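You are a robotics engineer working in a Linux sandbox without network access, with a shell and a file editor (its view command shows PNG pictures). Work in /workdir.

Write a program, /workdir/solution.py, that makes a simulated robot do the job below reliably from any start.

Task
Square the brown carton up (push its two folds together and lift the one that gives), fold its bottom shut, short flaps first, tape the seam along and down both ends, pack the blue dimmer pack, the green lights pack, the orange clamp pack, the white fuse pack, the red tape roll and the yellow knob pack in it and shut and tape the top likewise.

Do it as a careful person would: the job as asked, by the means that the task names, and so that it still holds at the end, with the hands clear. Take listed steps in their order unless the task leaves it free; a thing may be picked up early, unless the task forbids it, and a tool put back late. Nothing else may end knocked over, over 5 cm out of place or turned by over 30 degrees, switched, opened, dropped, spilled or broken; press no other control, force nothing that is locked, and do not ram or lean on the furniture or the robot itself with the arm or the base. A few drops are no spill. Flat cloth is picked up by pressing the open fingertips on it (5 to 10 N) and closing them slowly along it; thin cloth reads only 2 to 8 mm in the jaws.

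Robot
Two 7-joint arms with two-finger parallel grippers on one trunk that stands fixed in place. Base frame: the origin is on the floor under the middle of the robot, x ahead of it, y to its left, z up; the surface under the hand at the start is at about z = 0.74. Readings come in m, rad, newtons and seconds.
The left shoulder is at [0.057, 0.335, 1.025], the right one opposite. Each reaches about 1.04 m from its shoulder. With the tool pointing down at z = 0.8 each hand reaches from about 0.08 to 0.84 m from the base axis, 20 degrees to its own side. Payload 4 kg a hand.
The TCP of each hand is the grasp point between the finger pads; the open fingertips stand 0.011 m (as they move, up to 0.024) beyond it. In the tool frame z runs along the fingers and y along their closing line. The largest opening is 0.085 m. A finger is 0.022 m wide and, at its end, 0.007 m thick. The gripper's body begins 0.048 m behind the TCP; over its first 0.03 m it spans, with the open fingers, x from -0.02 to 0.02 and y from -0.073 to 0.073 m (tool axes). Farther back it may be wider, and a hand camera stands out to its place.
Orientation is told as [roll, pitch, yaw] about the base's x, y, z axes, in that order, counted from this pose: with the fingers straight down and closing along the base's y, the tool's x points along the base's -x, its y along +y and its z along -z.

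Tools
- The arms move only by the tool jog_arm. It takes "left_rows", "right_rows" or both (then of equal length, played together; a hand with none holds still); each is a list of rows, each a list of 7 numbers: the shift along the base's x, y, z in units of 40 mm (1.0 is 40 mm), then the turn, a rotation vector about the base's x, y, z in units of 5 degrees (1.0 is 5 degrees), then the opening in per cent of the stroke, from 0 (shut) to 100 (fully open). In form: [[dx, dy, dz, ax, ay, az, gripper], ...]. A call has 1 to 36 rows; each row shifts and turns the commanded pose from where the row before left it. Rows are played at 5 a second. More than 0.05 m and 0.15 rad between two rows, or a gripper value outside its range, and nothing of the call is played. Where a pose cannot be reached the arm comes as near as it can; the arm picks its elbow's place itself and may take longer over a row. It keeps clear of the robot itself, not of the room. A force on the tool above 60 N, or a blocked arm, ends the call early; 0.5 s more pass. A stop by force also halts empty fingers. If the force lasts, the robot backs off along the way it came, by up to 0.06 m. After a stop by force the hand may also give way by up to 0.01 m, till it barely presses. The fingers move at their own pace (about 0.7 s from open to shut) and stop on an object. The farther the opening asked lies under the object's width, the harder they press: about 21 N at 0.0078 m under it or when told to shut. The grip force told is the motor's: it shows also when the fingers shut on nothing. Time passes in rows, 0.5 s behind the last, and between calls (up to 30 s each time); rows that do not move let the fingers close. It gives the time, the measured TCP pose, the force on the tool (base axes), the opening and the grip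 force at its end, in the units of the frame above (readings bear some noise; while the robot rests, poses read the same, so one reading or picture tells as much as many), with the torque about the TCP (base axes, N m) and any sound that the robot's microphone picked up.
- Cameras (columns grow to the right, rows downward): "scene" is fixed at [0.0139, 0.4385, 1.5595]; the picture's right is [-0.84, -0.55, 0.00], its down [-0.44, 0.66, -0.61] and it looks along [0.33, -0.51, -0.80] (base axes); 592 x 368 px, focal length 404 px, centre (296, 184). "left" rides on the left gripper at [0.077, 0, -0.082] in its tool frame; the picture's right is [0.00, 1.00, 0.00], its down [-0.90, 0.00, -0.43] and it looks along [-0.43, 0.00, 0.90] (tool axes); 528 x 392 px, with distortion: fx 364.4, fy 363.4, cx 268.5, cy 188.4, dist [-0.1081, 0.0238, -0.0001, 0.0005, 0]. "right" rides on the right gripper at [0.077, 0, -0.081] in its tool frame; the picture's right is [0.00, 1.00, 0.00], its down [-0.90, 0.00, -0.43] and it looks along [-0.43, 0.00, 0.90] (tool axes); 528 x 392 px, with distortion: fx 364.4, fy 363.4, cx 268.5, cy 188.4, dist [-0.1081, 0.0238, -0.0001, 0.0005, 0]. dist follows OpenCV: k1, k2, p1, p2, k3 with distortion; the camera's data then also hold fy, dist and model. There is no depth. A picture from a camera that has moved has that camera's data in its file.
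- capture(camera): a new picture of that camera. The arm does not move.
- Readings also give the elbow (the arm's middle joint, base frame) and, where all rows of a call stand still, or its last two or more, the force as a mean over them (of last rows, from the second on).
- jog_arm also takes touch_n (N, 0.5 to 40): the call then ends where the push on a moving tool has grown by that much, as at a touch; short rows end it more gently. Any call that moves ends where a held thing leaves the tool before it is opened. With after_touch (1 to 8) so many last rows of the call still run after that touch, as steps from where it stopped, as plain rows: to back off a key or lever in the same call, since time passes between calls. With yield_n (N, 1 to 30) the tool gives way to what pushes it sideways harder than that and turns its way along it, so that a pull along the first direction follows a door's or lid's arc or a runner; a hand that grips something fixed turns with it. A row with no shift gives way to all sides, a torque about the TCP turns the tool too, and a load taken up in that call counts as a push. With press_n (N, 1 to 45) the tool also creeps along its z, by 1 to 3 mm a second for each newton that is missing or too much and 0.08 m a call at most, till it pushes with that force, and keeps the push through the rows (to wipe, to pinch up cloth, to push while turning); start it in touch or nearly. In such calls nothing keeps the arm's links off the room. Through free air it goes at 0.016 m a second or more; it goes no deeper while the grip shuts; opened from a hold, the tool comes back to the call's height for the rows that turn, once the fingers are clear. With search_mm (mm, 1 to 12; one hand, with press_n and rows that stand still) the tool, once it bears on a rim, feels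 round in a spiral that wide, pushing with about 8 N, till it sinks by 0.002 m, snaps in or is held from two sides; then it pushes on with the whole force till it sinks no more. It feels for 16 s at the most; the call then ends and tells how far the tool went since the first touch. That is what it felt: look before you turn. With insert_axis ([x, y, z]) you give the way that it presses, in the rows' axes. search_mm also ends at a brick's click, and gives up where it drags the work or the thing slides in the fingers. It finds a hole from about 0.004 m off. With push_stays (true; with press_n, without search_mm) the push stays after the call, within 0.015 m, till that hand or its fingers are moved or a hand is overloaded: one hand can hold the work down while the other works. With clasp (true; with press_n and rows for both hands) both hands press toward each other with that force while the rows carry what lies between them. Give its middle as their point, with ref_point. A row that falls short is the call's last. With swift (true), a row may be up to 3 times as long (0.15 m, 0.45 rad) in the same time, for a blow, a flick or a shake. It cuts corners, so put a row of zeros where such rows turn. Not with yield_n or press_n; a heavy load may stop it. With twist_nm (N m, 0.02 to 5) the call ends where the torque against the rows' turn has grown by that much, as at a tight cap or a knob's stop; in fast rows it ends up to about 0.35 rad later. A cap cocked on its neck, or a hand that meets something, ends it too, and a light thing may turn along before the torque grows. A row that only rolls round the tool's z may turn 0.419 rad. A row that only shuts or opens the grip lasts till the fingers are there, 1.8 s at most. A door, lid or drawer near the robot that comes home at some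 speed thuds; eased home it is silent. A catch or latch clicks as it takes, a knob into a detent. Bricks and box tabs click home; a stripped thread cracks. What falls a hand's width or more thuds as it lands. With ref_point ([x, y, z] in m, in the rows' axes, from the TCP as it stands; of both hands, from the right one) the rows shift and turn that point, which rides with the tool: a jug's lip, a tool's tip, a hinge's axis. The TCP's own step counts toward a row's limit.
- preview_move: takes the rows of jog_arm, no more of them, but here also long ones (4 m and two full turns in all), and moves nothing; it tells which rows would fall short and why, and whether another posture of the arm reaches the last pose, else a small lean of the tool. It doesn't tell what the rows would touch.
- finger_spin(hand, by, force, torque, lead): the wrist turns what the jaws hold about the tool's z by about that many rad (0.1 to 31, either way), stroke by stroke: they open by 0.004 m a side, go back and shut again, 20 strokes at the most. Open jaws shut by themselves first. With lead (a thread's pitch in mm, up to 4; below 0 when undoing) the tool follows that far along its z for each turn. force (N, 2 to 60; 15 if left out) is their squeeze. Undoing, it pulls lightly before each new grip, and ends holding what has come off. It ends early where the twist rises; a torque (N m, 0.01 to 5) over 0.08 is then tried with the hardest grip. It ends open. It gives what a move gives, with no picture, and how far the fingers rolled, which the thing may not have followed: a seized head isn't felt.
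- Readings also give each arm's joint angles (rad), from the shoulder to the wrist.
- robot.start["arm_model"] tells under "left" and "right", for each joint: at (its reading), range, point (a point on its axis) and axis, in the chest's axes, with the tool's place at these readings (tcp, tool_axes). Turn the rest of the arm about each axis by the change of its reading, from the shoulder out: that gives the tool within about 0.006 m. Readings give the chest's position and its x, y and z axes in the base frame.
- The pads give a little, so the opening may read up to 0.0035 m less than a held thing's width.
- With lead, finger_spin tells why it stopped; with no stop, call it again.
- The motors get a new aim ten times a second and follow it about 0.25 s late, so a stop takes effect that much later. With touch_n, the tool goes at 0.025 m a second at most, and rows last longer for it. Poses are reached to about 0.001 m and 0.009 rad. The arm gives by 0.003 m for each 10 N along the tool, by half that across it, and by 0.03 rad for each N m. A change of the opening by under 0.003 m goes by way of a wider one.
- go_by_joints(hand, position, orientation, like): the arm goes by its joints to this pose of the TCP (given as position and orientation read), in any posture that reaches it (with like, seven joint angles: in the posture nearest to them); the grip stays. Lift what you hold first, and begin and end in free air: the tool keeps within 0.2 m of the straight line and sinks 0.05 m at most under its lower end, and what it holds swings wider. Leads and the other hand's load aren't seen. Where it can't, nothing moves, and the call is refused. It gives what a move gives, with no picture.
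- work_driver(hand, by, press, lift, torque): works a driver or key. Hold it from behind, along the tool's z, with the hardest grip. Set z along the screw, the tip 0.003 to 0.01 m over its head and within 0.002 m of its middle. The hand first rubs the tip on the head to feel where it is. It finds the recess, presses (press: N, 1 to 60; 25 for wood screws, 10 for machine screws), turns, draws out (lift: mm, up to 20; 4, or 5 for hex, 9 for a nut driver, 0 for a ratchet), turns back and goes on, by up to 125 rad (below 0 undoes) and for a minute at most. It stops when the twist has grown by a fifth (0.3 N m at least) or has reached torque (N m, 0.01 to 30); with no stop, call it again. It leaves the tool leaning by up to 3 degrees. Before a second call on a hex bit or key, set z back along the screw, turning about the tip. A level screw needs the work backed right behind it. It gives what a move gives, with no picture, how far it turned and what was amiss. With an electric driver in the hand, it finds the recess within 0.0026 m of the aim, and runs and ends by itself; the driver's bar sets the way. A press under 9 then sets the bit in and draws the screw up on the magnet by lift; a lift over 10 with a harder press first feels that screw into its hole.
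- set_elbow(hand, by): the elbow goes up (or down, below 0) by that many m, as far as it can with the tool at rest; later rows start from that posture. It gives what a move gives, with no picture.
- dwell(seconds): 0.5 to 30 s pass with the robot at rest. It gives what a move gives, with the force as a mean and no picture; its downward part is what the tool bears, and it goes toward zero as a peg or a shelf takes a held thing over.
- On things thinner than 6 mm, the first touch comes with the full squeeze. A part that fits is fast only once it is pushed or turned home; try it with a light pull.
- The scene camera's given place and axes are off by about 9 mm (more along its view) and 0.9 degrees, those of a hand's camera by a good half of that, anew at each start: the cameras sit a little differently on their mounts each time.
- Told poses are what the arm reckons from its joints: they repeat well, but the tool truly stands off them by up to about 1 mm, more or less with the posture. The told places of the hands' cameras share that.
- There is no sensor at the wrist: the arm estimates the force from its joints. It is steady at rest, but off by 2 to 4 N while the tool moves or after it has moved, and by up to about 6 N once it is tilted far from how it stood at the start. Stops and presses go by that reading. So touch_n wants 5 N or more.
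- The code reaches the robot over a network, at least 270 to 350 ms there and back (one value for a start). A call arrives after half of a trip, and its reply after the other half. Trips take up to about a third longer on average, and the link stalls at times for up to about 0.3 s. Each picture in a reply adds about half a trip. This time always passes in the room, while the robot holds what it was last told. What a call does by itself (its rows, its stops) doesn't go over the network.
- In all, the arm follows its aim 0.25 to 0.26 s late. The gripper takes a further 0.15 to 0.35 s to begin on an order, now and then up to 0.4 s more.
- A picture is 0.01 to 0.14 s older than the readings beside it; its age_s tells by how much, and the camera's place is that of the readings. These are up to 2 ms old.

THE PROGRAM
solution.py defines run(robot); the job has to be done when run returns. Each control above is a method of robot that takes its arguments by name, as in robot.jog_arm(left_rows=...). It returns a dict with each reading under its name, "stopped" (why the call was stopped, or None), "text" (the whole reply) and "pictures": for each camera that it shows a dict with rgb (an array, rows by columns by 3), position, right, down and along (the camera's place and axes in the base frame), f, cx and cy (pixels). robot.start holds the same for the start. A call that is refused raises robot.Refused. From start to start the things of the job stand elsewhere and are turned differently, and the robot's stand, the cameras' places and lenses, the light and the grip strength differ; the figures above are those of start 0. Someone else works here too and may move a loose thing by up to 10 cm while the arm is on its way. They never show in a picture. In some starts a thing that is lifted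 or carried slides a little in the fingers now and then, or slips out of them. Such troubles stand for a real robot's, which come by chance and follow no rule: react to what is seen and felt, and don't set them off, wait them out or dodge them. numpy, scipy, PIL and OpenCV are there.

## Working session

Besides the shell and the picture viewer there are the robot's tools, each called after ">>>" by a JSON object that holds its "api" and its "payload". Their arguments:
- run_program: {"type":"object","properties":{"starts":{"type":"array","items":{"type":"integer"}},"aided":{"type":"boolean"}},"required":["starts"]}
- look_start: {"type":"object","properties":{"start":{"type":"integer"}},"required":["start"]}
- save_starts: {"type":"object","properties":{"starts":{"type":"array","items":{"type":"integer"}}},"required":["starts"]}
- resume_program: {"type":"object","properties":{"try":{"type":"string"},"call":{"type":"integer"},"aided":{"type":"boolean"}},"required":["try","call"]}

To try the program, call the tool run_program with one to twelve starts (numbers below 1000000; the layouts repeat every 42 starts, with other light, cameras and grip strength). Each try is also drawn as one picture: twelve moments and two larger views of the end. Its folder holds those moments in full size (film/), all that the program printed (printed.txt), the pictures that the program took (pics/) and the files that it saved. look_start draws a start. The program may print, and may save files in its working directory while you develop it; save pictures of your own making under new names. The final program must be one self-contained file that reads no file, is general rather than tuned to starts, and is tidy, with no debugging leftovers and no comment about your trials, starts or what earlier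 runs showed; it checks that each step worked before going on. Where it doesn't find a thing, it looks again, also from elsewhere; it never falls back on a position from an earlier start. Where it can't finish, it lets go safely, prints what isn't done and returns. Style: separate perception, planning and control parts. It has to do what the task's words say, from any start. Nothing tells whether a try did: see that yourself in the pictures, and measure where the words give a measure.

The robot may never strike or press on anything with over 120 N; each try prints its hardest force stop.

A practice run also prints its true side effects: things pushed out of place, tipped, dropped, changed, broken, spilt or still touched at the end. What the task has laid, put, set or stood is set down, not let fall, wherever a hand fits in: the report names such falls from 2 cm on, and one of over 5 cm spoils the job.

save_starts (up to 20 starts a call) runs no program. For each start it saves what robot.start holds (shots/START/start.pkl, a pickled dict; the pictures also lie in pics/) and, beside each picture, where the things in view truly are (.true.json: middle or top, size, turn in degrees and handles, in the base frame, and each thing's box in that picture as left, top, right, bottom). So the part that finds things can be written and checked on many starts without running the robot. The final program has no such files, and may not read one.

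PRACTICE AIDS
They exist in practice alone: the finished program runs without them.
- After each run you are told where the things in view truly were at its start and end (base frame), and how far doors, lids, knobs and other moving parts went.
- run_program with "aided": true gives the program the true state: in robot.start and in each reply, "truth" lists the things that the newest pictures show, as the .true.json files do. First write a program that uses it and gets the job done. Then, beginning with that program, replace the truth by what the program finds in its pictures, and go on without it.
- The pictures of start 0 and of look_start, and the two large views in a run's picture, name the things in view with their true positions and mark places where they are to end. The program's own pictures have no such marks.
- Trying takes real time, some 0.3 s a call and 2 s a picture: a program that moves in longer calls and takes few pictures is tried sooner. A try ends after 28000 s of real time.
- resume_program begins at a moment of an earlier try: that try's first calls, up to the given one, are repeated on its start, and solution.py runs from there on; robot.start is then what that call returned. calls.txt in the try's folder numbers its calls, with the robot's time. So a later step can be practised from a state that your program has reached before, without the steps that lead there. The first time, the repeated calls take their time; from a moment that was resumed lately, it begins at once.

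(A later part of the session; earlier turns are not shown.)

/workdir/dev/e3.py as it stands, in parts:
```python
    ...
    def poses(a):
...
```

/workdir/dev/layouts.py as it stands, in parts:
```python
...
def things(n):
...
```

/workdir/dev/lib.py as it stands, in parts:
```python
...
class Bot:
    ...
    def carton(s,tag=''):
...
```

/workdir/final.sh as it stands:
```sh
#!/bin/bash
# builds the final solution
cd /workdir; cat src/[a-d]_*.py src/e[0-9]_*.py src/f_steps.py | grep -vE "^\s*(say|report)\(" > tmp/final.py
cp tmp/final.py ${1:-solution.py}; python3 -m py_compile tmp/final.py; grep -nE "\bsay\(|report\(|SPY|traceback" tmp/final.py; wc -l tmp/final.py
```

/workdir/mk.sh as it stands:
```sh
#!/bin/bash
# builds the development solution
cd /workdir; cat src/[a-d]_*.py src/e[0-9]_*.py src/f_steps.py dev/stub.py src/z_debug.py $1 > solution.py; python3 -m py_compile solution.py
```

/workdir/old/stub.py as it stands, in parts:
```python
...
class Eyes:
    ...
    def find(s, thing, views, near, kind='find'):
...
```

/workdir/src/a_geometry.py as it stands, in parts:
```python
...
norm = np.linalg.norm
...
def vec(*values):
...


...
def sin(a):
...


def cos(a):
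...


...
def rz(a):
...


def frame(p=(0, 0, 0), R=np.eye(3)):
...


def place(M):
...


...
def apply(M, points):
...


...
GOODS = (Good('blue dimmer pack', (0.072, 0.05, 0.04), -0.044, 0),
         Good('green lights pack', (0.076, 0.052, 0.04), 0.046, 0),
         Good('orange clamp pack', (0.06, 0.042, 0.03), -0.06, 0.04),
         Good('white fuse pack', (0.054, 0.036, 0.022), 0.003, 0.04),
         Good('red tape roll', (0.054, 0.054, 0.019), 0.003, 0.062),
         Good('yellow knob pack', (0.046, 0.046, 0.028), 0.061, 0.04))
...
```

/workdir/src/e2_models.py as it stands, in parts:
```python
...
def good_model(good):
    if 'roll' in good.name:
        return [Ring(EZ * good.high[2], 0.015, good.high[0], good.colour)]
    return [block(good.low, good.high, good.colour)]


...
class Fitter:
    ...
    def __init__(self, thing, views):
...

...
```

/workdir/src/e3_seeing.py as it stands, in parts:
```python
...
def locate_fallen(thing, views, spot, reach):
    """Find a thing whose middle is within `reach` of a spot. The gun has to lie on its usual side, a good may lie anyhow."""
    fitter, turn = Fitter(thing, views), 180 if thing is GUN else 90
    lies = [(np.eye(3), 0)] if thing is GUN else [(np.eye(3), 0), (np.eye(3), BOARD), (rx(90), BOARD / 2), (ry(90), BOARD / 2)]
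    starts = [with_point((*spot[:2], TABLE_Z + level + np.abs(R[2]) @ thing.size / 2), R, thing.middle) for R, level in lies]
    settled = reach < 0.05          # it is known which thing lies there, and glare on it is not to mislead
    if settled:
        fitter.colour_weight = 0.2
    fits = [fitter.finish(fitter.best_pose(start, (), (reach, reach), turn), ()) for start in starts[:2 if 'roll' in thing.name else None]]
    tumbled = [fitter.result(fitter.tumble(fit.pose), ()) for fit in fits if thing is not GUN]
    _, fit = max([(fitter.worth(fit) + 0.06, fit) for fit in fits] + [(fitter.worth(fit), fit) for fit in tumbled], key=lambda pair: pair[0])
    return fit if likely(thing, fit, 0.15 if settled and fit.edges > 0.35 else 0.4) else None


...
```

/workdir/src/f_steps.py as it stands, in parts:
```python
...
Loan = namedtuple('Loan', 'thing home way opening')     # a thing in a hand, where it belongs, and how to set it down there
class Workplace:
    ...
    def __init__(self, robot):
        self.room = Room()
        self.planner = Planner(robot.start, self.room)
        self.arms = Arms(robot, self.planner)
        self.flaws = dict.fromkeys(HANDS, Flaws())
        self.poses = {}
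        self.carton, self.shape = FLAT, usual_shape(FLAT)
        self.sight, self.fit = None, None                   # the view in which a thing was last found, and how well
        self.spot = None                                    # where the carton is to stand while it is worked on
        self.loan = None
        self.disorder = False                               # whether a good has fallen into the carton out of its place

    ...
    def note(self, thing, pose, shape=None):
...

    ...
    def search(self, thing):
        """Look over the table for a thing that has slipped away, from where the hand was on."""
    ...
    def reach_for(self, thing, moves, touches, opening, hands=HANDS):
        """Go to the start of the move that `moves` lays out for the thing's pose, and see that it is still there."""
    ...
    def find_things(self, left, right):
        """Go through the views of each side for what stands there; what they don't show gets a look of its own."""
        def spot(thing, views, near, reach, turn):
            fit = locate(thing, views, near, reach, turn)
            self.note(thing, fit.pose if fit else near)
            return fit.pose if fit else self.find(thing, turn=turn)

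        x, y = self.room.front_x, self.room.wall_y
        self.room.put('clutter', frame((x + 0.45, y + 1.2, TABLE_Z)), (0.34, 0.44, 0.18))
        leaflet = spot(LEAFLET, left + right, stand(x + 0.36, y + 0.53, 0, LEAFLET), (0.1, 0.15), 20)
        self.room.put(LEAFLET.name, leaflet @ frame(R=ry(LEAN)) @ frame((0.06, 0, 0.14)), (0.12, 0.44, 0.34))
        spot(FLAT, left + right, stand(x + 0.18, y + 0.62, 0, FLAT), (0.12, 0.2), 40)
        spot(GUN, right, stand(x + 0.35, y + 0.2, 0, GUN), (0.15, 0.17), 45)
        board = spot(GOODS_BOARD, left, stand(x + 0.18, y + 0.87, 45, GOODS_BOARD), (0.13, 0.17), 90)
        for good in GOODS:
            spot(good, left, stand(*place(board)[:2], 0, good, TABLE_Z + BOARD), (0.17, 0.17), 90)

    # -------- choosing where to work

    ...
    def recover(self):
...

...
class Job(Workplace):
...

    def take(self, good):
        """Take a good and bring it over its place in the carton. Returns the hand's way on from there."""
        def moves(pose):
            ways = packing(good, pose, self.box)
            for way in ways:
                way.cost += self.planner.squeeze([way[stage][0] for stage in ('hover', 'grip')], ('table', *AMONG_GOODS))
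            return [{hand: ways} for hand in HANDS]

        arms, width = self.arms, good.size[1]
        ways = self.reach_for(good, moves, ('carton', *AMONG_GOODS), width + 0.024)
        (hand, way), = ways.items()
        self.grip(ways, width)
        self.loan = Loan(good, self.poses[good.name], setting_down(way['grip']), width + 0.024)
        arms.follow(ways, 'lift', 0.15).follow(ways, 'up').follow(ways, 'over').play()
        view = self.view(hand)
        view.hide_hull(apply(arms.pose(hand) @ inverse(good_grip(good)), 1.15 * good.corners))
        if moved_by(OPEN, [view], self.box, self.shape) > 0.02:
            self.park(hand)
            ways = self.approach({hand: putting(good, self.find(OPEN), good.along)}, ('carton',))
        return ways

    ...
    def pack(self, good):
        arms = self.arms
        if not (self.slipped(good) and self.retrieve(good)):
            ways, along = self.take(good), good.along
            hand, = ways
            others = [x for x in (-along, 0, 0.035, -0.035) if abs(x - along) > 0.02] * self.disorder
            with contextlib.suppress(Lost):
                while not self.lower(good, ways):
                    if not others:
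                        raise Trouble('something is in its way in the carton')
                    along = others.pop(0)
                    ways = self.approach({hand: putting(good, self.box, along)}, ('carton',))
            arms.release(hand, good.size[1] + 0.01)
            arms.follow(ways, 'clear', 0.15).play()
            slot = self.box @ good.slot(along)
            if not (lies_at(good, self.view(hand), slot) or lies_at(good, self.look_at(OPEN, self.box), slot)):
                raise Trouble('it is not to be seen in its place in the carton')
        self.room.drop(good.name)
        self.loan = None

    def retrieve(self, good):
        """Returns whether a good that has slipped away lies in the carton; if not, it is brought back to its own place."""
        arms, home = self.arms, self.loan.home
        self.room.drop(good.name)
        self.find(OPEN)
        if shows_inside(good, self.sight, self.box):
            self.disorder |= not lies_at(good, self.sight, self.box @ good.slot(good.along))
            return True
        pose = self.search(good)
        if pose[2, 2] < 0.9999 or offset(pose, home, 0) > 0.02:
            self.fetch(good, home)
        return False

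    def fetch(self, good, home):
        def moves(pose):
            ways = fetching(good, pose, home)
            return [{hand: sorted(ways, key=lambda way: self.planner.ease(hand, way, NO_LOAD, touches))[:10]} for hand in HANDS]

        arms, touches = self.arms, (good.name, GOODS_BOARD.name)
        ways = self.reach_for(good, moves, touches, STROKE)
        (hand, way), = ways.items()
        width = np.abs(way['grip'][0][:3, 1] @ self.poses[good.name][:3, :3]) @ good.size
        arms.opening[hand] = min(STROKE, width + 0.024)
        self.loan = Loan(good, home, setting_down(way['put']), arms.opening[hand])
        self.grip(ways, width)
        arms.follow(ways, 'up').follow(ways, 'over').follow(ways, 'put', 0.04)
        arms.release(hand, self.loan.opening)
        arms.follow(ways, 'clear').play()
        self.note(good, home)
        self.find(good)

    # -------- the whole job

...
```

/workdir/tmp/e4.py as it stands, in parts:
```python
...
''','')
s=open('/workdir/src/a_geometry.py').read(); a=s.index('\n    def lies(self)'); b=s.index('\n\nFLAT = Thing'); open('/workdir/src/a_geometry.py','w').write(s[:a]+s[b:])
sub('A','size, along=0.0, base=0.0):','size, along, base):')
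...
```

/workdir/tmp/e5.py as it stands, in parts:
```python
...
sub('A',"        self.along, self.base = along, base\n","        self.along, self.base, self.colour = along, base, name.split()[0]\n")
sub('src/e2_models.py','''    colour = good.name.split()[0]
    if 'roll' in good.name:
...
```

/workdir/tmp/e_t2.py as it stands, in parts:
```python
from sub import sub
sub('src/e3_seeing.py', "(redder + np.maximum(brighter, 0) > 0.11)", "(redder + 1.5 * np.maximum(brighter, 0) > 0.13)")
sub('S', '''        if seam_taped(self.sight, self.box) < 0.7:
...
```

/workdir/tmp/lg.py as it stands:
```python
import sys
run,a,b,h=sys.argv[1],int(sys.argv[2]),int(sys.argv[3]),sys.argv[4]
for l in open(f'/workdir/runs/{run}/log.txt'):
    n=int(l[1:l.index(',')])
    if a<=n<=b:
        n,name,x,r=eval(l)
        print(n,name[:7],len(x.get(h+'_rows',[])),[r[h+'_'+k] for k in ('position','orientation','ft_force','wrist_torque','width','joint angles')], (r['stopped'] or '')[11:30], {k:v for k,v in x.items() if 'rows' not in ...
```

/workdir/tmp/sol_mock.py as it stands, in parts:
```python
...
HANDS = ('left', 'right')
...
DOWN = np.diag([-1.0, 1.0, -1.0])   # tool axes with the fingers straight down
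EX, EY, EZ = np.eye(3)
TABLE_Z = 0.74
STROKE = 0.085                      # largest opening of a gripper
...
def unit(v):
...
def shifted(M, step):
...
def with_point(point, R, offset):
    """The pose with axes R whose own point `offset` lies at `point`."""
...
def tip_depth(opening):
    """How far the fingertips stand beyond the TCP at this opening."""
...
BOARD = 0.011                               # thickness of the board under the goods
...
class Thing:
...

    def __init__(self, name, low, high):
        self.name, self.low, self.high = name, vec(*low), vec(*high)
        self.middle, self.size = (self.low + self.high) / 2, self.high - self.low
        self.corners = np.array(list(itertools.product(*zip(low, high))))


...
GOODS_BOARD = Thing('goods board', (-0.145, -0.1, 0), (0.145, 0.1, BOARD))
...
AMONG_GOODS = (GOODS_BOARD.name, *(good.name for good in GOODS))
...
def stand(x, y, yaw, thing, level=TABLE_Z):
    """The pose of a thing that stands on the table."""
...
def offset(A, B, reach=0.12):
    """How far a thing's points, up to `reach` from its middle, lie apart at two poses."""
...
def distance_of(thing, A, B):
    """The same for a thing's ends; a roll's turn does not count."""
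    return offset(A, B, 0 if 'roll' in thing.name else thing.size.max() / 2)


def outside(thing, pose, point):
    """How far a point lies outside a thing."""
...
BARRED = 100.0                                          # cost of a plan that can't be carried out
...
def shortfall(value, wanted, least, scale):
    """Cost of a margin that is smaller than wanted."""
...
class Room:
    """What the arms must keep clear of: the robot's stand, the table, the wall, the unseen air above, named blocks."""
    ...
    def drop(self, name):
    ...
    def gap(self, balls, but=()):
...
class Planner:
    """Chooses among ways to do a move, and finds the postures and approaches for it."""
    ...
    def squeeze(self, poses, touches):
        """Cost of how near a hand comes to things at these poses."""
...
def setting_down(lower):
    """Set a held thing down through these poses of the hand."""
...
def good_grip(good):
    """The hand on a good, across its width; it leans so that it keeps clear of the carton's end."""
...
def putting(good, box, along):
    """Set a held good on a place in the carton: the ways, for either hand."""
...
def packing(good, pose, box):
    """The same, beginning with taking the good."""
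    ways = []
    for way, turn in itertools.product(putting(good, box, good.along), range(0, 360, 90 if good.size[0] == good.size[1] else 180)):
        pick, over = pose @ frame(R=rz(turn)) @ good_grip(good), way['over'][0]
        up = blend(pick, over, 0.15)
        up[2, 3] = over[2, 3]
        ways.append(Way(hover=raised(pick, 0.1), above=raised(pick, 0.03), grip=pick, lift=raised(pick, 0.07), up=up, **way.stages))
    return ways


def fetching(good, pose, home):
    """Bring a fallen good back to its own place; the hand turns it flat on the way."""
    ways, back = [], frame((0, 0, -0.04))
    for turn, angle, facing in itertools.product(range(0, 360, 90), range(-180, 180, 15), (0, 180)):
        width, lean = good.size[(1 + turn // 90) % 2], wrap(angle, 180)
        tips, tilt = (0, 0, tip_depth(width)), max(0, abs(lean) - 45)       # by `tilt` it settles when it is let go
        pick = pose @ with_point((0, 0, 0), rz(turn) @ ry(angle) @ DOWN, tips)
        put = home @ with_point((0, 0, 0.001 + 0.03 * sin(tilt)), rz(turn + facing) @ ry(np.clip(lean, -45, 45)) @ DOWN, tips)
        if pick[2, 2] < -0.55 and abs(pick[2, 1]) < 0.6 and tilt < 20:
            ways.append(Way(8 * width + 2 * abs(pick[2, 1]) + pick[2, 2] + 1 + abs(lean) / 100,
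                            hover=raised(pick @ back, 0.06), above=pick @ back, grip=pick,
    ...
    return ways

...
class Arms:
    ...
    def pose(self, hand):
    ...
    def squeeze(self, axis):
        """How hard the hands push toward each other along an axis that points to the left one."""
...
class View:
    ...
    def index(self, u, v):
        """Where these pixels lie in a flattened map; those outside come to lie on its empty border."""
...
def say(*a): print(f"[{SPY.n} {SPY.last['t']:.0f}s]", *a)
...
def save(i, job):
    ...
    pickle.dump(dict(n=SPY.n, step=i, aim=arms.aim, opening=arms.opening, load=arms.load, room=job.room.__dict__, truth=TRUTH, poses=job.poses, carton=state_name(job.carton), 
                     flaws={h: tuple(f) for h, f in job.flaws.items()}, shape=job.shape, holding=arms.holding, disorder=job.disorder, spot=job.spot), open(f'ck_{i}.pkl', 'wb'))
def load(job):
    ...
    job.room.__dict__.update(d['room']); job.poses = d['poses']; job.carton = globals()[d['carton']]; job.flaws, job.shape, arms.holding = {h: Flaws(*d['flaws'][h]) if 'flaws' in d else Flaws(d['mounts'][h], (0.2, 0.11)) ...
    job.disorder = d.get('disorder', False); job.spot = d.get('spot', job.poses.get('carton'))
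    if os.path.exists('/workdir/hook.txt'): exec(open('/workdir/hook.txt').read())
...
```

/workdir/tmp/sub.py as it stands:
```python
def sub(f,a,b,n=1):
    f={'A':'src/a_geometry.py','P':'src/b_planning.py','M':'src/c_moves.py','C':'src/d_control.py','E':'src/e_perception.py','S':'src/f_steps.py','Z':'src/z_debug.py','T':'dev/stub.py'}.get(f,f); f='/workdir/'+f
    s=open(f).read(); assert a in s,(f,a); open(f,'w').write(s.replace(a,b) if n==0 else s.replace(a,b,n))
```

View /workdir/runs/076_start123/film.png

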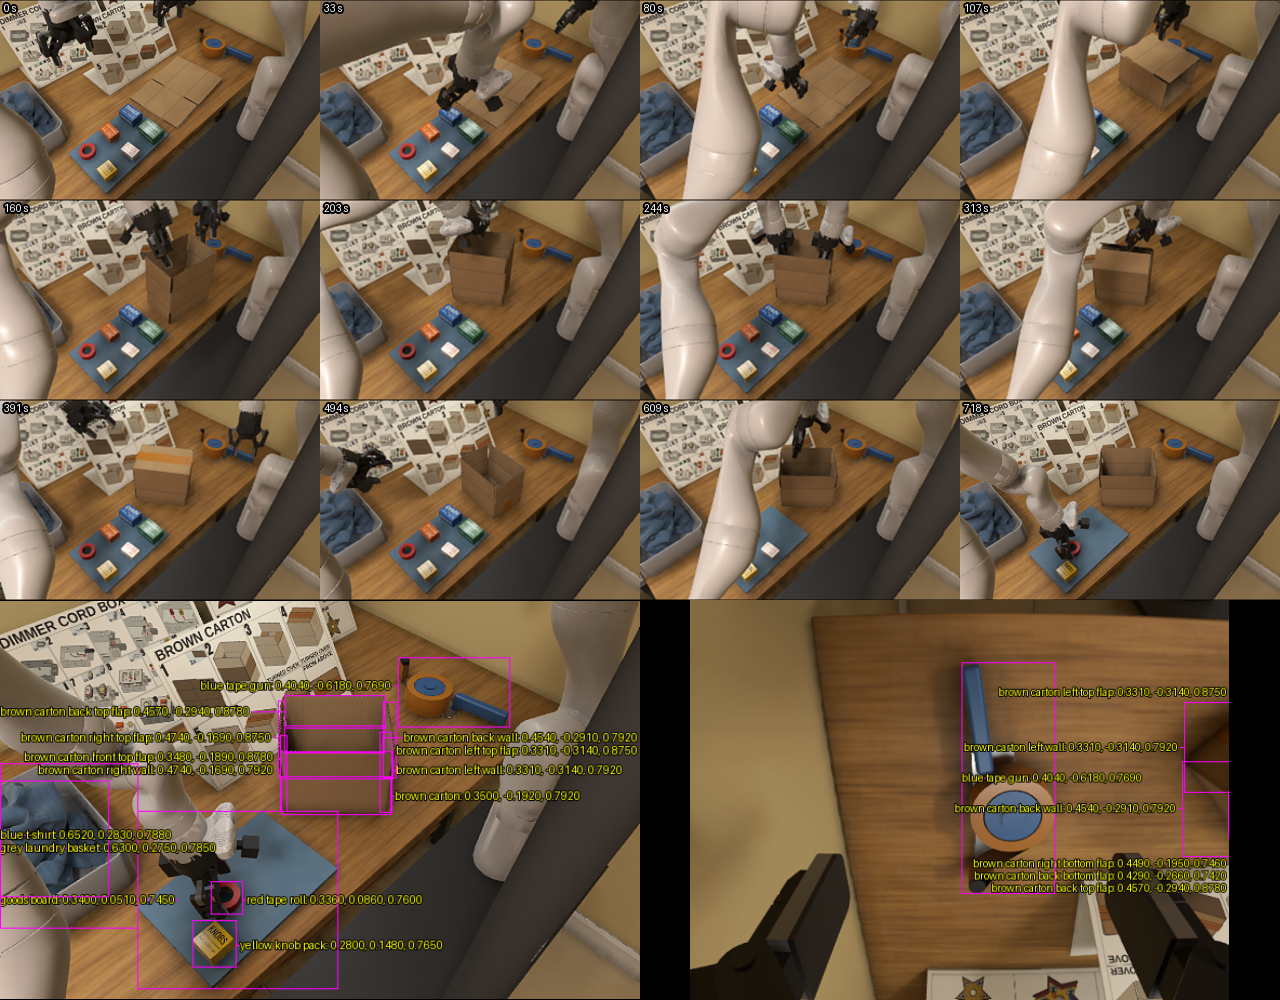

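```bash
cd /workdir && cat > tmp/nudge.py <<'EOF'
import glob,re,pickle,numpy as np
src=open('/workdir/src/a_geometry.py').read(); exec(src)
def outline(g,P):
    if 'roll' in g.name: a=np.arange(0,360,5); return apply(P,np.column_stack([0.027*cos(a),0.027*sin(a),0*a]))
    t=np.linspace(-1,1,30); h=g.size/2
    return apply(P,[(u*h[0],v*h[1],0) for s in (-1,1) for x in t for u,v in ((x,s),(s,x))])
n=0
for f in sorted(glob.glob('/workdir/runs/0[3-9]*/out.txt')):
    d=f[:-8]; txt=open(f).read()
    if 'STEP 8' in txt and 'STEP 0' in txt: n+=1
    for g in GOODS:
        m=re.search(r'moved '+g.name[:8]+r'.*true \[ *(\S+) +(\S+) +\S+ +(\S+?) *\]',txt)
        if not m or np.hypot(float(m.group(1)),float(m.group(2)))<8: continue
        step=8+GOODS.index(g)
        try: ck=pickle.load(open(d+f'/ck_{step}.pkl','rb'))
        except Exception as e: print(d,e); continue
        P=ck['poses'][g.name]; Q=frame(place(P)-vec(float(m.group(1)),float(m.group(2)),0)/1000, rz(-float(m.group(3)))@P[:3,:3])
        gaps=[norm((outline(g,Q)[:,None]-outline(o,ck['poses'][o.name]))[...,:2],axis=2).min() for o in GOODS[GOODS.index(g)+1:]]
        print(d[14:],g.name,m.groups(),np.round(np.array(gaps)*1000))
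print(n)
EOF
python3 tmp/nudge.py; python3 tmp/lg.py 076_start122 187 196 left | cut -c1-150; grep -n "blue" runs/076_start122/out.txt | cut -c1-160
```

```text
054_start59 green lights pack ('3.1', '-67.7', '-0.3') [ 50.  54. 142. 144.]
054_start64 yellow knob pack ('-95.7', '2.9', '-3.4') []
064_start91 white fuse pack ('-3.', '63.8', '-1.5') [131. 117.]
064_start95 white fuse pack ('-64.2', '-33.9', '-3.4') [121. 120.]
072_start98 yellow knob pack ('-53.5', '-57.9', '-8.6') []
072_start99 green lights pack ('10.6', '-52.4', '-0.1') [ 45.  46. 137. 138.]
074_start113 green lights pack ('39.2', '-80.1', '11.1') [ 13.  23. 108. 105.]
074_start147 orange clamp pack ('-76.', '6.4', '-0.4') [ 59. 128. 140.]
076_start122 blue dimmer pack ('28.9', '-1.3', '1.3') [ 32.  24.  52. 116. 129.]
076_start123 red tape roll ('50.', '65.2', '0.') [23.]
54
188 jog_arm 2 [[0.4915, 0.0355, 0.8204], [-0.003, -0.213, 1.595], [1.3, -0.8, 1.5], [0.12, 0.03, -0.04], 0.0744, [0.654, 0.829, -0.07, 1.379, 0.241, 1
189 jog_arm 3 [[0.4913, 0.0353, 0.8072], [0.004, -0.21, 1.592], [-0.7, 0.0, 1.8], [0.03, -0.05, -0.09], 0.0748, [0.648, 0.85, -0.075, 1.386, 0.241, 1.
190 jog_arm 6 [[0.491, 0.027, 0.9261], [0.0, -0.208, 1.594], [0.6, -0.4, -1.3], [0.11, -0.01, -0.1], 0.0744, [0.651, 0.714, -0.098, 1.232, 0.222, 1.34
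191 jog_arm 1 [[0.4906, 0.0351, 0.8911], [-0.009, -0.204, 1.594], [1.2, -1.3, 0.3], [0.23, -0.04, -0.01], 0.0744, [0.641, 0.731, -0.094, 1.319, 0.234,
193 jog_arm 11 [[0.5283, 0.0382, 0.9256], [0.002, 0.173, 0.021], [-0.1, 1.7, -0.5], [-0.24, -0.09, 0.07], 0.0852, [0.25, 0.859, -0.595, 1.072, 0.328, 
195 jog_arm 5 [[0.4886, 0.0613, 0.9556], [0.004, 0.175, 0.71], [1.2, -0.2, -0.6], [-0.12, 0.06, -0.01], 0.0852, [0.194, 0.637, -0.471, 1.346, 0.112, 1
12:[20 36s] find blue dimmer p l [0.491 0.038] 91 off 170 e0.39 c0.97 s1.00 err [-1.1  0.7  0.   0.3] 
93:[185 561s] STEP 8 pack the blue dimmer pack call 185 cpu 142 real 1184
95:Trying again to pack the blue dimmer pack: the fingers meet something on their way down.
98:[192 576s] moved blue dimmer p 30 e0.56 c0.85 s1.00 true [28.9 -1.3  0.   1.3]
99:[194 581s] find blue dimmer p l [0.463 0.039] 90 off 29 e0.55 c0.90 s1.00 err [ 0.5 -0.1  0.   0.3] 
100:[196 584s] find blue dimmer p l [0.462 0.039] 90 off 0 e0.54 c0.93 s1.00 err [ 0.1 -0.1  0.   0.3] 
103:[207 611s] packed blue dimmer pack [-1. -0. -0.] -1 0
```

```bash
cd /workdir/tmp && python3 - <<'EOF'
from sub import sub
sub('P','''    def leads(self, hand, start, goal):''','''    def crowding(self, pose, opening, touches):
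        """Cost of how near the open fingertips come to things."""
        x, side, (z, r) = (np.array(a).T for a in zip(*itertools.product((-0.008, 0, 0.008), (-1, 1), ((0.004, 0.004), (0.02, 0.006)))))
        tips = apply(pose, np.column_stack([x, side * (opening / 2 + r), tip_depth(opening) - z]))
        return shortfall(self.room.gap(np.column_stack([tips, r]), touches).min(), 0.008, 0.001, 0.004)

    def leads(self, hand, start, goal):''')
EOF
cd ..; cat > tmp/nudge2.py <<'EOF'
import glob,re,pickle,numpy as np,collections
for f in ('a_geometry','b_planning','c_moves'): exec(open(f'/workdir/src/{f}.py').read())
exec(open('/workdir/tmp/nudge.py').read().split('n=0')[0].split('exec(src)')[1])
ck=pickle.load(open('/workdir/runs/076_start123/ck_8.pkl','rb'))
room=Room(); room.__dict__.update(ck['room']); pl=Planner(pickle.load(open('/workdir/shots/19/start.pkl','rb')),room)
rng=np.random.default_rng(0)
for i,g in enumerate(GOODS[:5]):
    C=collections.Counter(); P=ck['poses'][g.name]; T=('table',g.name,'goods board')
    while C['n']<300:
        a=rng.uniform(0,360); Q=frame(place(P)+rng.uniform(0.03,0.1)*vec(cos(a),sin(a),0),rz(rng.uniform(-12,12))@P[:3,:3])
        if outside(GOODS_BOARD,ck['poses']['goods board'],place(Q)*(1,1,0)+EZ*0.745)>0: continue
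        if min(norm((outline(g,Q)[:,None]-outline(o,ck['poses'][o.name]))[...,:2],axis=2).min() for o in GOODS[i+1:])<0.01: continue
        if min(outside(o,ck['poses'][o.name],place(Q)*(1,1,0)+EZ*0.76) for o in GOODS[i+1:])<0.02: continue
        C['n']+=1
        for m in (0.024,0.014):
            take=min(pl.crowding(Q@frame(R=rz(t))@good_grip(g),g.size[1]+m,T) for t in range(0,360,45 if 'roll' in g.name else 180))>=BARRED
            def f(t,s):
                w=g.size[(1+t//90)%2]; return pl.crowding(Q@frame(R=rz(t))@with_point((s,0,0),DOWN,(0,0,tip_depth(w))),min(STROKE,w+m),T)
            fe=min(f(t,0) for t in (0,90))>=BARRED
            fs=min(f(t,s) for t in (0,90) for s in (-0.012,0,0.012))>=BARRED
            C[m,'take']+=take; C[m,'both']+=take and fe; C[m,'shift']+=take and fs
    print(g.name,dict(C)); room.drop(g.name)
EOF
python3 tmp/nudge2.py
```

```text
blue dimmer pack {'n': 300, (0.024, 'take'): np.int64(125), (0.024, 'both'): np.int64(6), (0.024, 'shift'): np.int64(0), (0.014, 'take'): np.int64(75), (0.014, 'both'): np.int64(1), (0.014, 'shift'): np.int64(0)}
green lights pack {'n': 300, (0.024, 'take'): np.int64(8), (0.024, 'both'): np.int64(0), (0.024, 'shift'): np.int64(0), (0.014, 'take'): np.int64(6), (0.014, 'both'): np.int64(0), (0.014, 'shift'): np.int64(0)}
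orange clamp pack {'n': 300, (0.024, 'take'): np.int64(23), (0.024, 'both'): np.int64(0), (0.024, 'shift'): np.int64(0), (0.014, 'take'): np.int64(20), (0.014, 'both'): np.int64(0), (0.014, 'shift'): np.int64(0)}
white fuse pack {'n': 300, (0.024, 'take'): np.int64(18), (0.024, 'both'): np.int64(0), (0.024, 'shift'): np.int64(0), (0.014, 'take'): np.int64(8), (0.014, 'both'): np.int64(0), (0.014, 'shift'): np.int64(0)}
red tape roll {'n': 300, (0.024, 'take'): np.int64(0), (0.024, 'both'): np.int64(0), (0.024, 'shift'): np.int64(0), (0.014, 'take'): np.int64(0), (0.014, 'both'): np.int64(0), (0.014, 'shift'): np.int64(0)}
```

```bash
cd /workdir/tmp && python3 - <<'EOF'
from sub import sub
sub('P','''        x, side, (z, r) = (np.array(a).T for a in zip(*itertools.product((-0.008, 0, 0.008), (-1, 1), ((0.004, 0.004), (0.02, 0.006)))))
        tips = apply(pose, np.column_stack([x, side * (opening / 2 + r), tip_depth(opening) - z]))
        return shortfall(self.room.gap(np.column_stack([tips, r]), touches).min(), 0.008, 0.001, 0.004)
''','''        balls = [(*apply(pose, (x, side * (opening / 2 + radius), tip_depth(opening) - back)), radius)
                 for x in (-0.008, 0, 0.008) for side in (-1, 1) for back, radius in ((0.004, 0.004), (0.02, 0.006))]
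        return shortfall(self.room.gap(np.array(balls), touches).min(), 0.008, 0.001, 0.004)
''')
sub('M','''    ways = []
    for way, turn in itertools.product(putting(good, box, good.along), range(0, 360, 90 if good.size[0] == good.size[1] else 180)):''',
'''    ways, alike = [], 45 if good.round else 90 if good.size[0] == good.size[1] else 180
    for way, turn in itertools.product(putting(good, box, good.along), range(0, 360, alike)):''')
sub('M','''def fetching(good, pose, home):
    """Bring a fallen good back to its own place; the hand turns it flat on the way."""''','''def opening_for(width):
    return min(STROKE, width + 0.024)


def width_across(good, pose, grip):
    return np.abs(grip[:3, 1] @ pose[:3, :3]) @ good.size


def fetching(good, pose, home):
    """Bring a good back to its own place; if it lies askew, the hand turns it flat on the way."""''')
sub('A','''    def __init__(self, name, low, high):
        self.name, self.low, self.high = name, vec(*low), vec(*high)
''','''    def __init__(self, name, low, high):
        self.name, self.low, self.high, self.round = name, vec(*low), vec(*high), 'roll' in name
''')
sub('A',"0 if 'roll' in thing.name else","0 if thing.round else")
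sub('src/e2_models.py',"if 'roll' in good.name:","if good.round:")
sub('src/e3_seeing.py',"2 if 'roll' in thing.name else","2 if thing.round else")
sub('S','''        self.poses = {}
''','''        self.poses, self.homes = {}, {}                     # where the things are, and where they were at first
''')
sub('S','''            spot(good, left, stand(*place(board)[:2], 0, good, TABLE_Z + BOARD), (0.17, 0.17), 90)
''','''            spot(good, left, stand(*place(board)[:2], 0, good, TABLE_Z + BOARD), (0.17, 0.17), 90)
        self.homes = dict(self.poses)
''')
sub('S','''    def take(self, good):
        """Take a good and bring it over its place in the carton. Returns the hand's way on from there."""
        def moves(pose):
            ways = packing(good, pose, self.box)
            for way in ways:
                way.cost += self.planner.squeeze([way[stage][0] for stage in ('hover', 'grip')], ('table', *AMONG_GOODS))
            return [{hand: ways} for hand in HANDS]

        arms, width = self.arms, good.size[1]
        ways = self.reach_for(good, moves, ('carton', *AMONG_GOODS), width + 0.024)
        (hand, way), = ways.items()
        self.grip(ways, width)
        self.loan = Loan(good, self.poses[good.name], setting_down(way['grip']), width + 0.024)
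        arms.follow''','''    def uncrowded(self, good, pose, ways):
        """Those ways to take a good for which its neighbours leave the fingers room."""
        for way in ways:
            grip, = way['grip']
            way.cost += self.planner.crowding(grip, opening_for(width_across(good, pose, grip)), ('table', GOODS_BOARD.name, good.name))
        return [way for way in ways if way.cost < BARRED]

    def grip_good(self, good):
        """Returns the way on from the grip to the good's place in the carton."""
        def moves(pose):
            ways = self.uncrowded(good, pose, packing(good, pose, self.box))
            for way in ways:
                way.cost += self.planner.squeeze([way[stage][0] for stage in ('hover', 'grip')], ('table', *AMONG_GOODS))
            return [{hand: ways} for hand in HANDS]

        try:
            ways = self.reach_for(good, moves, ('carton', *AMONG_GOODS), opening_for(good.size[1]))
        except NoWay:
            self.fetch(good)
            raise
        try:
            self.grip(ways, good.size[1])
        except Trouble:             # it, or a neighbour, may have been moved
            self.recover()
            for other in GOODS[GOODS.index(good):]:
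                self.find(other)
            raise
        return ways

    def take(self, good):
        """Take a good and bring it over its place in the carton. Returns the hand's way on from there."""
        arms, ways = self.arms, self.grip_good(good)
        (hand, way), = ways.items()
        self.loan = Loan(good, self.poses[good.name], setting_down(way['grip']), opening_for(good.size[1]))
        arms.follow''')
sub('S','''        arms, home = self.arms, self.loan.home
        self.room.drop(good.name)''','''        self.room.drop(good.name)''')
sub('S','''        if pose[2, 2] < 0.9999 or offset(pose, home, 0) > 0.02:
            self.fetch(good, home)
        return False

    def fetch(self, good, home):
        def moves(pose):
            ways = fetching(good, pose, home)
''','''        if pose[2, 2] < 0.9999 or offset(pose, self.homes[good.name], 0) > 0.02:
            self.fetch(good)
        return False

    def fetch(self, good):
        """Bring a good that can't be packed from where it lies back to its own place."""
        def moves(pose):
            ways = self.uncrowded(good, pose, fetching(good, pose, home))
''')
sub('S','''        arms, touches = self.arms, (good.name, GOODS_BOARD.name)
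        ways = self.reach_for(good, moves, touches, STROKE)
        (hand, way), = ways.items()
        width = np.abs(way['grip'][0][:3, 1] @ self.poses[good.name][:3, :3]) @ good.size
        arms.opening[hand] = min(STROKE, width + 0.024)
''','''        arms, home, touches = self.arms, self.homes[good.name], (good.name, GOODS_BOARD.name)
        ways = self.reach_for(good, moves, touches, STROKE)
        (hand, way), = ways.items()
        width = width_across(good, self.poses[good.name], way['grip'][0])
        arms.opening[hand] = opening_for(width)
''')
sub('S','''        self.note(good, home)
        self.find(good)
''','''        self.note(good, home)
        self.find(good)
        self.loan = None
''')
sub('Z',"job.disorder = d.get('disorder', False);","job.homes = d.get('homes', dict(job.poses)); job.disorder = d.get('disorder', False);")
sub('Z',"spot=job.spot)","spot=job.spot, homes=job.homes)")
EOF
cd ..; grep -n "fetch\|take\b\|def " dev/stub.py dev/drop.py | head -40; ./mk.sh; echo 13 > last.txt; echo /workdir/runs/076_start123/ck_12.pkl /workdir/runs/076_start123/ck_8.pkl > resume.txt
cat > hook.txt <<'EOF'
if d['step'] == 8:
    g = GOODS[0]; home = job.homes[g.name]; o = job.poses[GOODS[1].name]
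    toward = unit((place(o) - place(home)) * (1, 1, 0))
    job.homes[g.name] = shifted(home, toward * (norm((place(o) - place(home))[:2]) - 0.051 - 0.013))
    job.fetch(g); job.homes[g.name] = home; say('CROWDED', place(job.poses[g.name]), place(o))
EOF
```

```text
dev/stub.py:4:def shear_of(T):
dev/stub.py:8:def true_pose(thing, near, T=None):
dev/stub.py:43:def truth_name(thing): return {'carton': 'brown carton', 'tape gun': 'blue tape gun', 'leaflet': 'carton leaflet'}.get(thing.name, thing.name)
dev/stub.py:44:def state_name(thing): return [k for k, v in globals().items() if v is thing and k.isupper()][0] if thing not in GOODS else thing.name
dev/stub.py:46:def error(thing, pose, T):
dev/stub.py:50:def log_look(kind, views, **k):
dev/stub.py:52:def truth_for(thing, near, views):
dev/stub.py:59:def likely(thing, fit, *a): LAST_FIT[:] = [fit]; return _likely(thing, fit, *a)
dev/stub.py:60:def locate(thing, views, near, reach, turn):
dev/stub.py:71:def moved_by(thing, views, pose, shape):
dev/stub.py:78:def lies_at(good, view, pose):
dev/stub.py:83:def mount_error(views):
dev/stub.py:86:def bench_shift():
dev/stub.py:89:def table_front(views): return 0.198 + bench_shift()[0] if SPY.mock else _front(views)
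dev/stub.py:90:def table_end(views, front):
dev/stub.py:94:def seam_taped(view, box):
dev/stub.py:97:def leg_length(view, box, end):
dev/stub.py:101:def _spy_tape(self, hold, gun):
dev/stub.py:102:    def true_grip():
dev/stub.py:113:def white_of(hand, views):
dev/stub.py:117:def _spy_view(self, camera):
dev/stub.py:123:def true_state(name, box=None):
dev/stub.py:126:def shows_inside(good, view, box):
dev/stub.py:131:def locate_fallen(thing, views, spot, reach):
dev/drop.py:6:def _job_init(self, robot): _init(self, robot); DS['job'] = self
dev/drop.py:9:def report(arms, tag=''):
dev/drop.py:14:def _dropping_call(self, name, **k):
dev/drop.py:22:        if job.loan.thing.name in DS.setdefault('done', []) or 'take' not in [f.name for f in traceback.extract_stack()]: return _call(self, name, **k)
```

>>> {"api": "resume_program", "payload": {"try": "076_start123", "call": 176, "aided": true}}

```text
start 123: the program ran to its end; ended at 928 s after 165 calls; force stops 0; side effects: none; picture: runs/077_start123/film.png
truly, at the start (base frame, m): brown carton middle [0.379, -0.224, 0.742], turned -83.0 degrees; blue dimmer pack middle [0.398, -0.046, 0.771], turned -175.0 degrees; brown carton inside top [0.334, -0.229, 0.813], turned -83.0 degrees; green lights pack middle [0.292, -0.052, 0.771], turned -179.0 degrees; orange clamp pack middle [0.392, 0.054, 0.766], turned -180.0 degrees; white fuse pack middle [0.286, 0.048, 0.762], turned -173.0 degrees; red tape roll middle [0.386, 0.152, 0.76], turned -177.0 degrees; yellow knob pack middle [0.28, 0.146, 0.765], turned 179.0 degrees; brown carton back top flap middle [0.482, -0.351, 0.751], turned to 0.0 degrees (shut 90.0, open 0.0); carton leaflet middle [0.658, -0.267, 0.873], turned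 -88.0 degrees; brown carton back wall middle [0.396, -0.362, 0.751], turned to 178.0 degrees (shut 90.0, open 0.0); brown carton front top flap middle [0.464, -0.213, 0.742], turned to 0.0 degrees (shut 90.0, open 0.0); brown carton left top flap middle [0.457, -0.183, 0.748], turned to 0.0 degrees (shut 90.0, open 0.0); brown carton left wall middle [0.375, -0.194, 0.748], turned to 2.0 degrees (shut 90.0, open 0.0); brown carton back bottom flap middle [0.311, -0.373, 0.751], turned to 0.0 degrees (shut 90.0, open 0.0); brown carton front bottom flap middle [0.293, -0.234, 0.742], turned to 0.0 degrees (shut 90.0, open 0.0)
truly, at the end (base frame, m): brown carton middle [0.351, -0.192, 0.792], turned 45.0 degrees; green lights pack middle [0.436, -0.207, 0.767], turned 46.0 degrees; white fuse pack middle [0.405, -0.238, 0.798], turned 45.0 degrees; red tape roll middle [0.404, -0.239, 0.819], turned -99.0 degrees; yellow knob pack middle [0.447, -0.199, 0.801], turned 135.0 degrees; brown carton right top flap middle [0.474, -0.169, 0.875], turned to -0.2 degrees (shut 90.0, open 0.0); brown carton back top flap middle [0.457, -0.294, 0.878], turned to -6.9 degrees (shut 90.0, open 0.0); brown carton front top flap middle [0.348, -0.189, 0.878], turned to -6.1 degrees (shut 90.0, open 0.0); brown carton right wall middle [0.474, -0.169, 0.792], turned to 88.9 degrees (shut 90.0, open 0.0); brown carton left top flap middle [0.331, -0.314, 0.875], turned to -0.0 degrees (shut 90.0, open 0.0); brown carton back wall middle [0.454, -0.291, 0.792], turned to 91.1 degrees (shut 90.0, open 0.0); brown carton right bottom flap middle [0.449, -0.195, 0.746], turned to 90.0 degrees (shut 90.0, open 0.0); brown carton back bottom flap middle [0.429, -0.266, 0.742], turned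 to 90.1 degrees (shut 90.0, open 0.0); brown carton left wall middle [0.331, -0.314, 0.792], turned to 88.9 degrees (shut 90.0, open 0.0); brown carton front bottom flap middle [0.376, -0.217, 0.742], turned to 90.4 degrees (shut 90.0, open 0.0); carton leaflet middle [0.658, -0.267, 0.873], turned -88.0 degrees
truly, parts that move: brown carton back top flap turns from 90 (shut) to 0 (open) degrees: 0 at the start, -20.7 to 1 on the way, -6.9 at the end; brown carton back wall turns from 90 (shut) to 0 (open) degrees: 178 at the start, 45 to 178 on the way, 91.1 at the end; brown carton front top flap turns from 90 (shut) to 0 (open) degrees: 0 at the start, -19.1 to 1 on the way, -6.1 at the end; brown carton left top flap turns from 90 (shut) to 0 (open) degrees: 0 at the start, 0 to 0 on the way, -0 at the end; brown carton left wall turns from 90 (shut) to 0 (open) degrees: 2 at the start, 2 to 135 on the way, 88.9 at the end; brown carton back bottom flap turns from 90 (shut) to 0 (open) degrees: 0 at the start, -21 to 90.4 on the way, 90.1 at the end; brown carton front bottom flap turns from 90 (shut) to 0 (open) degrees: 0 at the start, -21.1 to 90.5 on the way, 90.4 at the end; brown carton left bottom flap turns from 90 (shut) to 0 (open) degrees: 0 at the start, 0 to 155.9 on the way, 90 at the end
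```

```bash
cd /workdir; rm -f hook.txt last.txt; cut -c1-170 runs/077_start123/out.txt | grep -v "gripped\|put L"
```

```text
/workdir/runs/076_start123/ck_8.pkl 549.4
[186 572s] find blue dimmer p l [ 0.354 -0.049] 6 off 12 e0.27 c0.95 s1.00 err [ -7.4  -1.4 -30.    0.6] 
[186 572s] CROWDED [ 0.3536 -0.0494  0.76  ] [ 0.2917 -0.0512  0.771 ]
[186 572s] STEP 8 pack the blue dimmer pack call 186 cpu 5 real 1611
[188 576s] moved blue dimmer p inf e0.24 c0.91 s1.00 true [ -7.4  -1.4 -30.    0.6]
[190 581s] find blue dimmer p l [ 0.365 -0.048] 6 off 12 e0.35 c0.96 s1.00 err [  4.    0.  -30.    1.1] 
[192 586s] moved blue dimmer p 16 e0.29 c0.88 s1.00 true [  4.    0.  -30.    1.1]
[194 590s] find blue dimmer p l [ 0.353 -0.049] 5 off 13 e0.27 c0.97 s1.00 err [ -7.6  -1.4 -30.   -0.3] 
[196 595s] moved blue dimmer p 6 e0.26 c0.89 s1.00 true [ -7.6  -1.4 -30.   -0.3]
  [201] TEXT ['heard: thud']
[202 607s] find blue dimmer p l [ 0.358 -0.046] -13 off 17 e0.34 c0.96 s1.00 err [ -6.6   2.2 -30.   -0.5] 
[204 610s] find green lights  l [ 0.289 -0.052] 2 off 3 e0.53 c0.73 s1.00 err [-0.8  0.   0.   0.8] 
[206 613s] find orange clamp  l [0.391 0.054] 0 off 0 e0.63 c0.95 s1.00 err [-0.5 -0.2  0.   0.2] 
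[208 616s] find white fuse pa l [0.285 0.048] 7 off 1 e0.61 c0.91 s1.00 err [-0.5  0.4  0.   0.3] 
[210 621s] find red tape roll l [0.386 0.152] -44 off 0 e0.63 c0.98 s1.00 err [ 0.  -0.4  0.5  0. ] 
[212 625s] find yellow knob p l [0.28  0.146] 90 off 1 e0.62 c0.91 s1.00 err [-0.2 -0.2  0.   1. ] 
Trying again to pack the blue dimmer pack: the left hand has lost its hold.
[212 625s] TROUBLE ['pack', 'take', 'grip_good', 'grip', 'grasp', '<lambda>', 'check_hold']
[212 625s]  L F[-0. -0.  1.] e[0. 0. 0.] w85.1 R F[-0.  0. -1.] e[0. 0. 0.] w85.1
[215 633s] moved blue dimmer p 5 e0.28 c0.91 s1.00 true [ -6.6   2.2 -30.   -0.5]
  [220] TEXT ['heard: thud']
[221 645s] find blue dimmer p l [ 0.364 -0.043] -27 off 15 e0.33 c0.95 s1.00 err [ -6.6   3.6 -29.    0.3] 
[223 648s] find green lights  l [ 0.29  -0.052] 1 off 1 e0.59 c0.75 s1.00 err [-0.2  0.   0.   0.1] 
[225 651s] find orange clamp  l [0.391 0.054] 0 off 0 e0.63 c0.95 s1.00 err [-0.5 -0.2  0.   0.2] 
[227 654s] find white fuse pa l [0.285 0.048] 7 off 0 e0.62 c0.91 s1.00 err [-0.5  0.4  0.   0.3] 
[229 658s] find red tape roll l [0.386 0.152] -44 off 0 e0.64 c0.98 s1.00 err [-0.4 -0.4  0.5  0. ] 
[231 661s] find yellow knob p l [0.28  0.146] 90 off 0 e0.63 c0.91 s1.00 err [-0.2  0.2  0.   1. ] 
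Trying again to pack the blue dimmer pack: the left hand has lost its hold.
[231 661s] TROUBLE ['pack', 'take', 'grip_good', 'grip', 'grasp', '<lambda>', 'check_hold']
[231 661s]  L F[-0.  0. -0.] e[0. 0. 0.] w84.8 R F[-2.  0. -1.] e[0. 0. 0.] w85.1
[234 670s] moved blue dimmer p 4 e0.28 c0.93 s1.00 true [ -6.6   3.6 -29.    0.3]
  [239] TEXT ['heard: thud']
[240 682s] find blue dimmer p l [ 0.364 -0.027] -46 off 32 e0.49 c0.95 s1.00 err [-0.4  0.4  0.  -0.6] 
[242 685s] find blue dimmer p l [ 0.364 -0.027] -46 off 0 e0.51 c0.95 s1.00 err [-0.4  0.4  0.  -0.6] 
[244 688s] find green lights  l [ 0.286 -0.051] 5 off 7 e0.60 c0.74 s1.00 err [-0.4 -0.2  0.  -0.4] 
[246 692s] find orange clamp  l [0.391 0.054] 0 off 0 e0.63 c0.95 s1.00 err [-0.5 -0.2  0.   0.2] 
[248 695s] find white fuse pa l [0.285 0.048] 6 off 1 e0.63 c0.88 s1.00 err [-0.5  0.2  0.  -0.7] 
[250 698s] find red tape roll l [0.386 0.152] -49 off 0 e0.64 c0.98 s1.00 err [-0.4 -0.4  0.5  0. ] 
[252 702s] find yellow knob p l [0.28  0.146] 89 off 1 e0.63 c0.91 s1.00 err [ 0.2 -0.2  0.  -0.1] 
Trying again to pack the blue dimmer pack: the left hand has lost its hold.
[252 702s] TROUBLE ['pack', 'take', 'grip_good', 'grip', 'grasp', '<lambda>', 'check_hold']
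[252 702s]  L F[-0.  0. -0.] e[0. 0. 0.] w85.1 R F[ 1.  0. -0.] e[ 0. -0.  0.] w85.1
[253 705s]   plan take grip_good 0.2s cost 3.9 [('l', '3.9', 0, 1, 0)]
[253 705s]   plan take grip_good 0.3s cost 4.0 [('r', '4.0', 0, 4, 0)]
[264 734s] packed blue dimmer pack [ 1. -1. -0.] -0 0
[264 734s] STEP 9 pack the green lights pack call 264 cpu 36 real 2064
[275 762s] packed green lights pack [ 2. -1. -0.] 1 0
[275 762s] STEP 10 pack the orange clamp pack call 275 cpu 38 real 2132
[283 779s] find orange clamp  l [ 0.342 -0.013] -3 off 85 e0.50 c0.66 s1.00 err [-0.2 -0.1  0.  -0. ] 
[285 785s] find orange clamp  l [ 0.342 -0.013] -3 off 0 e0.53 c0.81 s1.00 err [-0.1 -0.1  0.   0.2] 
[287 788s] find white fuse pa l [0.285 0.048] 6 off 0 e0.63 c0.87 s1.00 err [-0.5  0.2  0.  -0.7] 
[289 792s] find red tape roll l [0.386 0.152] -32 off 0 e0.64 c0.98 s1.00 err [-0.4 -0.4  0.5  0. ] 
[291 795s] find yellow knob p l [0.28  0.146] 89 off 0 e0.62 c0.89 s1.00 err [-0.2 -0.2  0.  -0.1] 
Trying again to pack the orange clamp pack: the left hand has lost its hold.
[291 795s] TROUBLE ['pack', 'take', 'grip_good', 'grip', 'grasp', '<lambda>', 'check_hold']
[291 795s]  L F[ 0. -0.  0.] e[0. 0. 0.] w84.8 R F[-1. -1. -1.] e[0. 0. 0.] w85.1
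[303 825s] packed orange clamp pack [ 0. -1. -0.] -0 0
[303 825s] STEP 11 pack the white fuse pack call 303 cpu 45 real 2356
[314 852s] packed white fuse pack [ 1. -1. -0.] -0 0
[314 852s] STEP 12 pack the red tape roll call 314 cpu 47 real 2457
[325 877s] packed red tape roll [-0. -1.  0.] 36 0
[325 877s] STEP 13 pack the yellow knob pack call 325 cpu 49 real 2534
[332 892s] moved OPEN 81 e0.22 c1.21 s0.47 true [-0.9  1.3  0.  -0.2]
[335 902s] find OPEN r [ 0.404 -0.242] 45 off 3 e0.32 c0.84 s1.00 [-1  1 -7  0 -6] err [ 1.2 -0.8  0.  -0.2] 
[341 927s] packed yellow knob pack [ 0. -0. -0.] 90 0
[341 927s] DONE
```

```bash
cd /workdir && mkdir -p old/v78 && cp src/*.py old/v78/ && ./final.sh && cp solution.py old/final78.py && (python3 -m pyflakes solution.py 2>&1 | head); grep -nE "open\(|pickle|/workdir|truth" solution.py | head; python3 - <<'EOF'
import ast,re
s=open('/workdir/solution.py').read(); t=ast.parse(s)
names=[n.name for n in ast.walk(t) if isinstance(n,(ast.FunctionDef,ast.ClassDef))]+[x.id for n in t.body if isinstance(n,ast.Assign) for tg in n.targets for x in ast.walk(tg) if isinstance(x,ast.Name)]
print([n for n in set(names) if len(re.findall(r'\b'+n+r'\b',s))<2], max(map(len,s.split('\n'))))
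EOF
```

```text
2431 tmp/final.py
python3.13: No module named pyflakes
['__getitem__', 'TIPS'] 146
```

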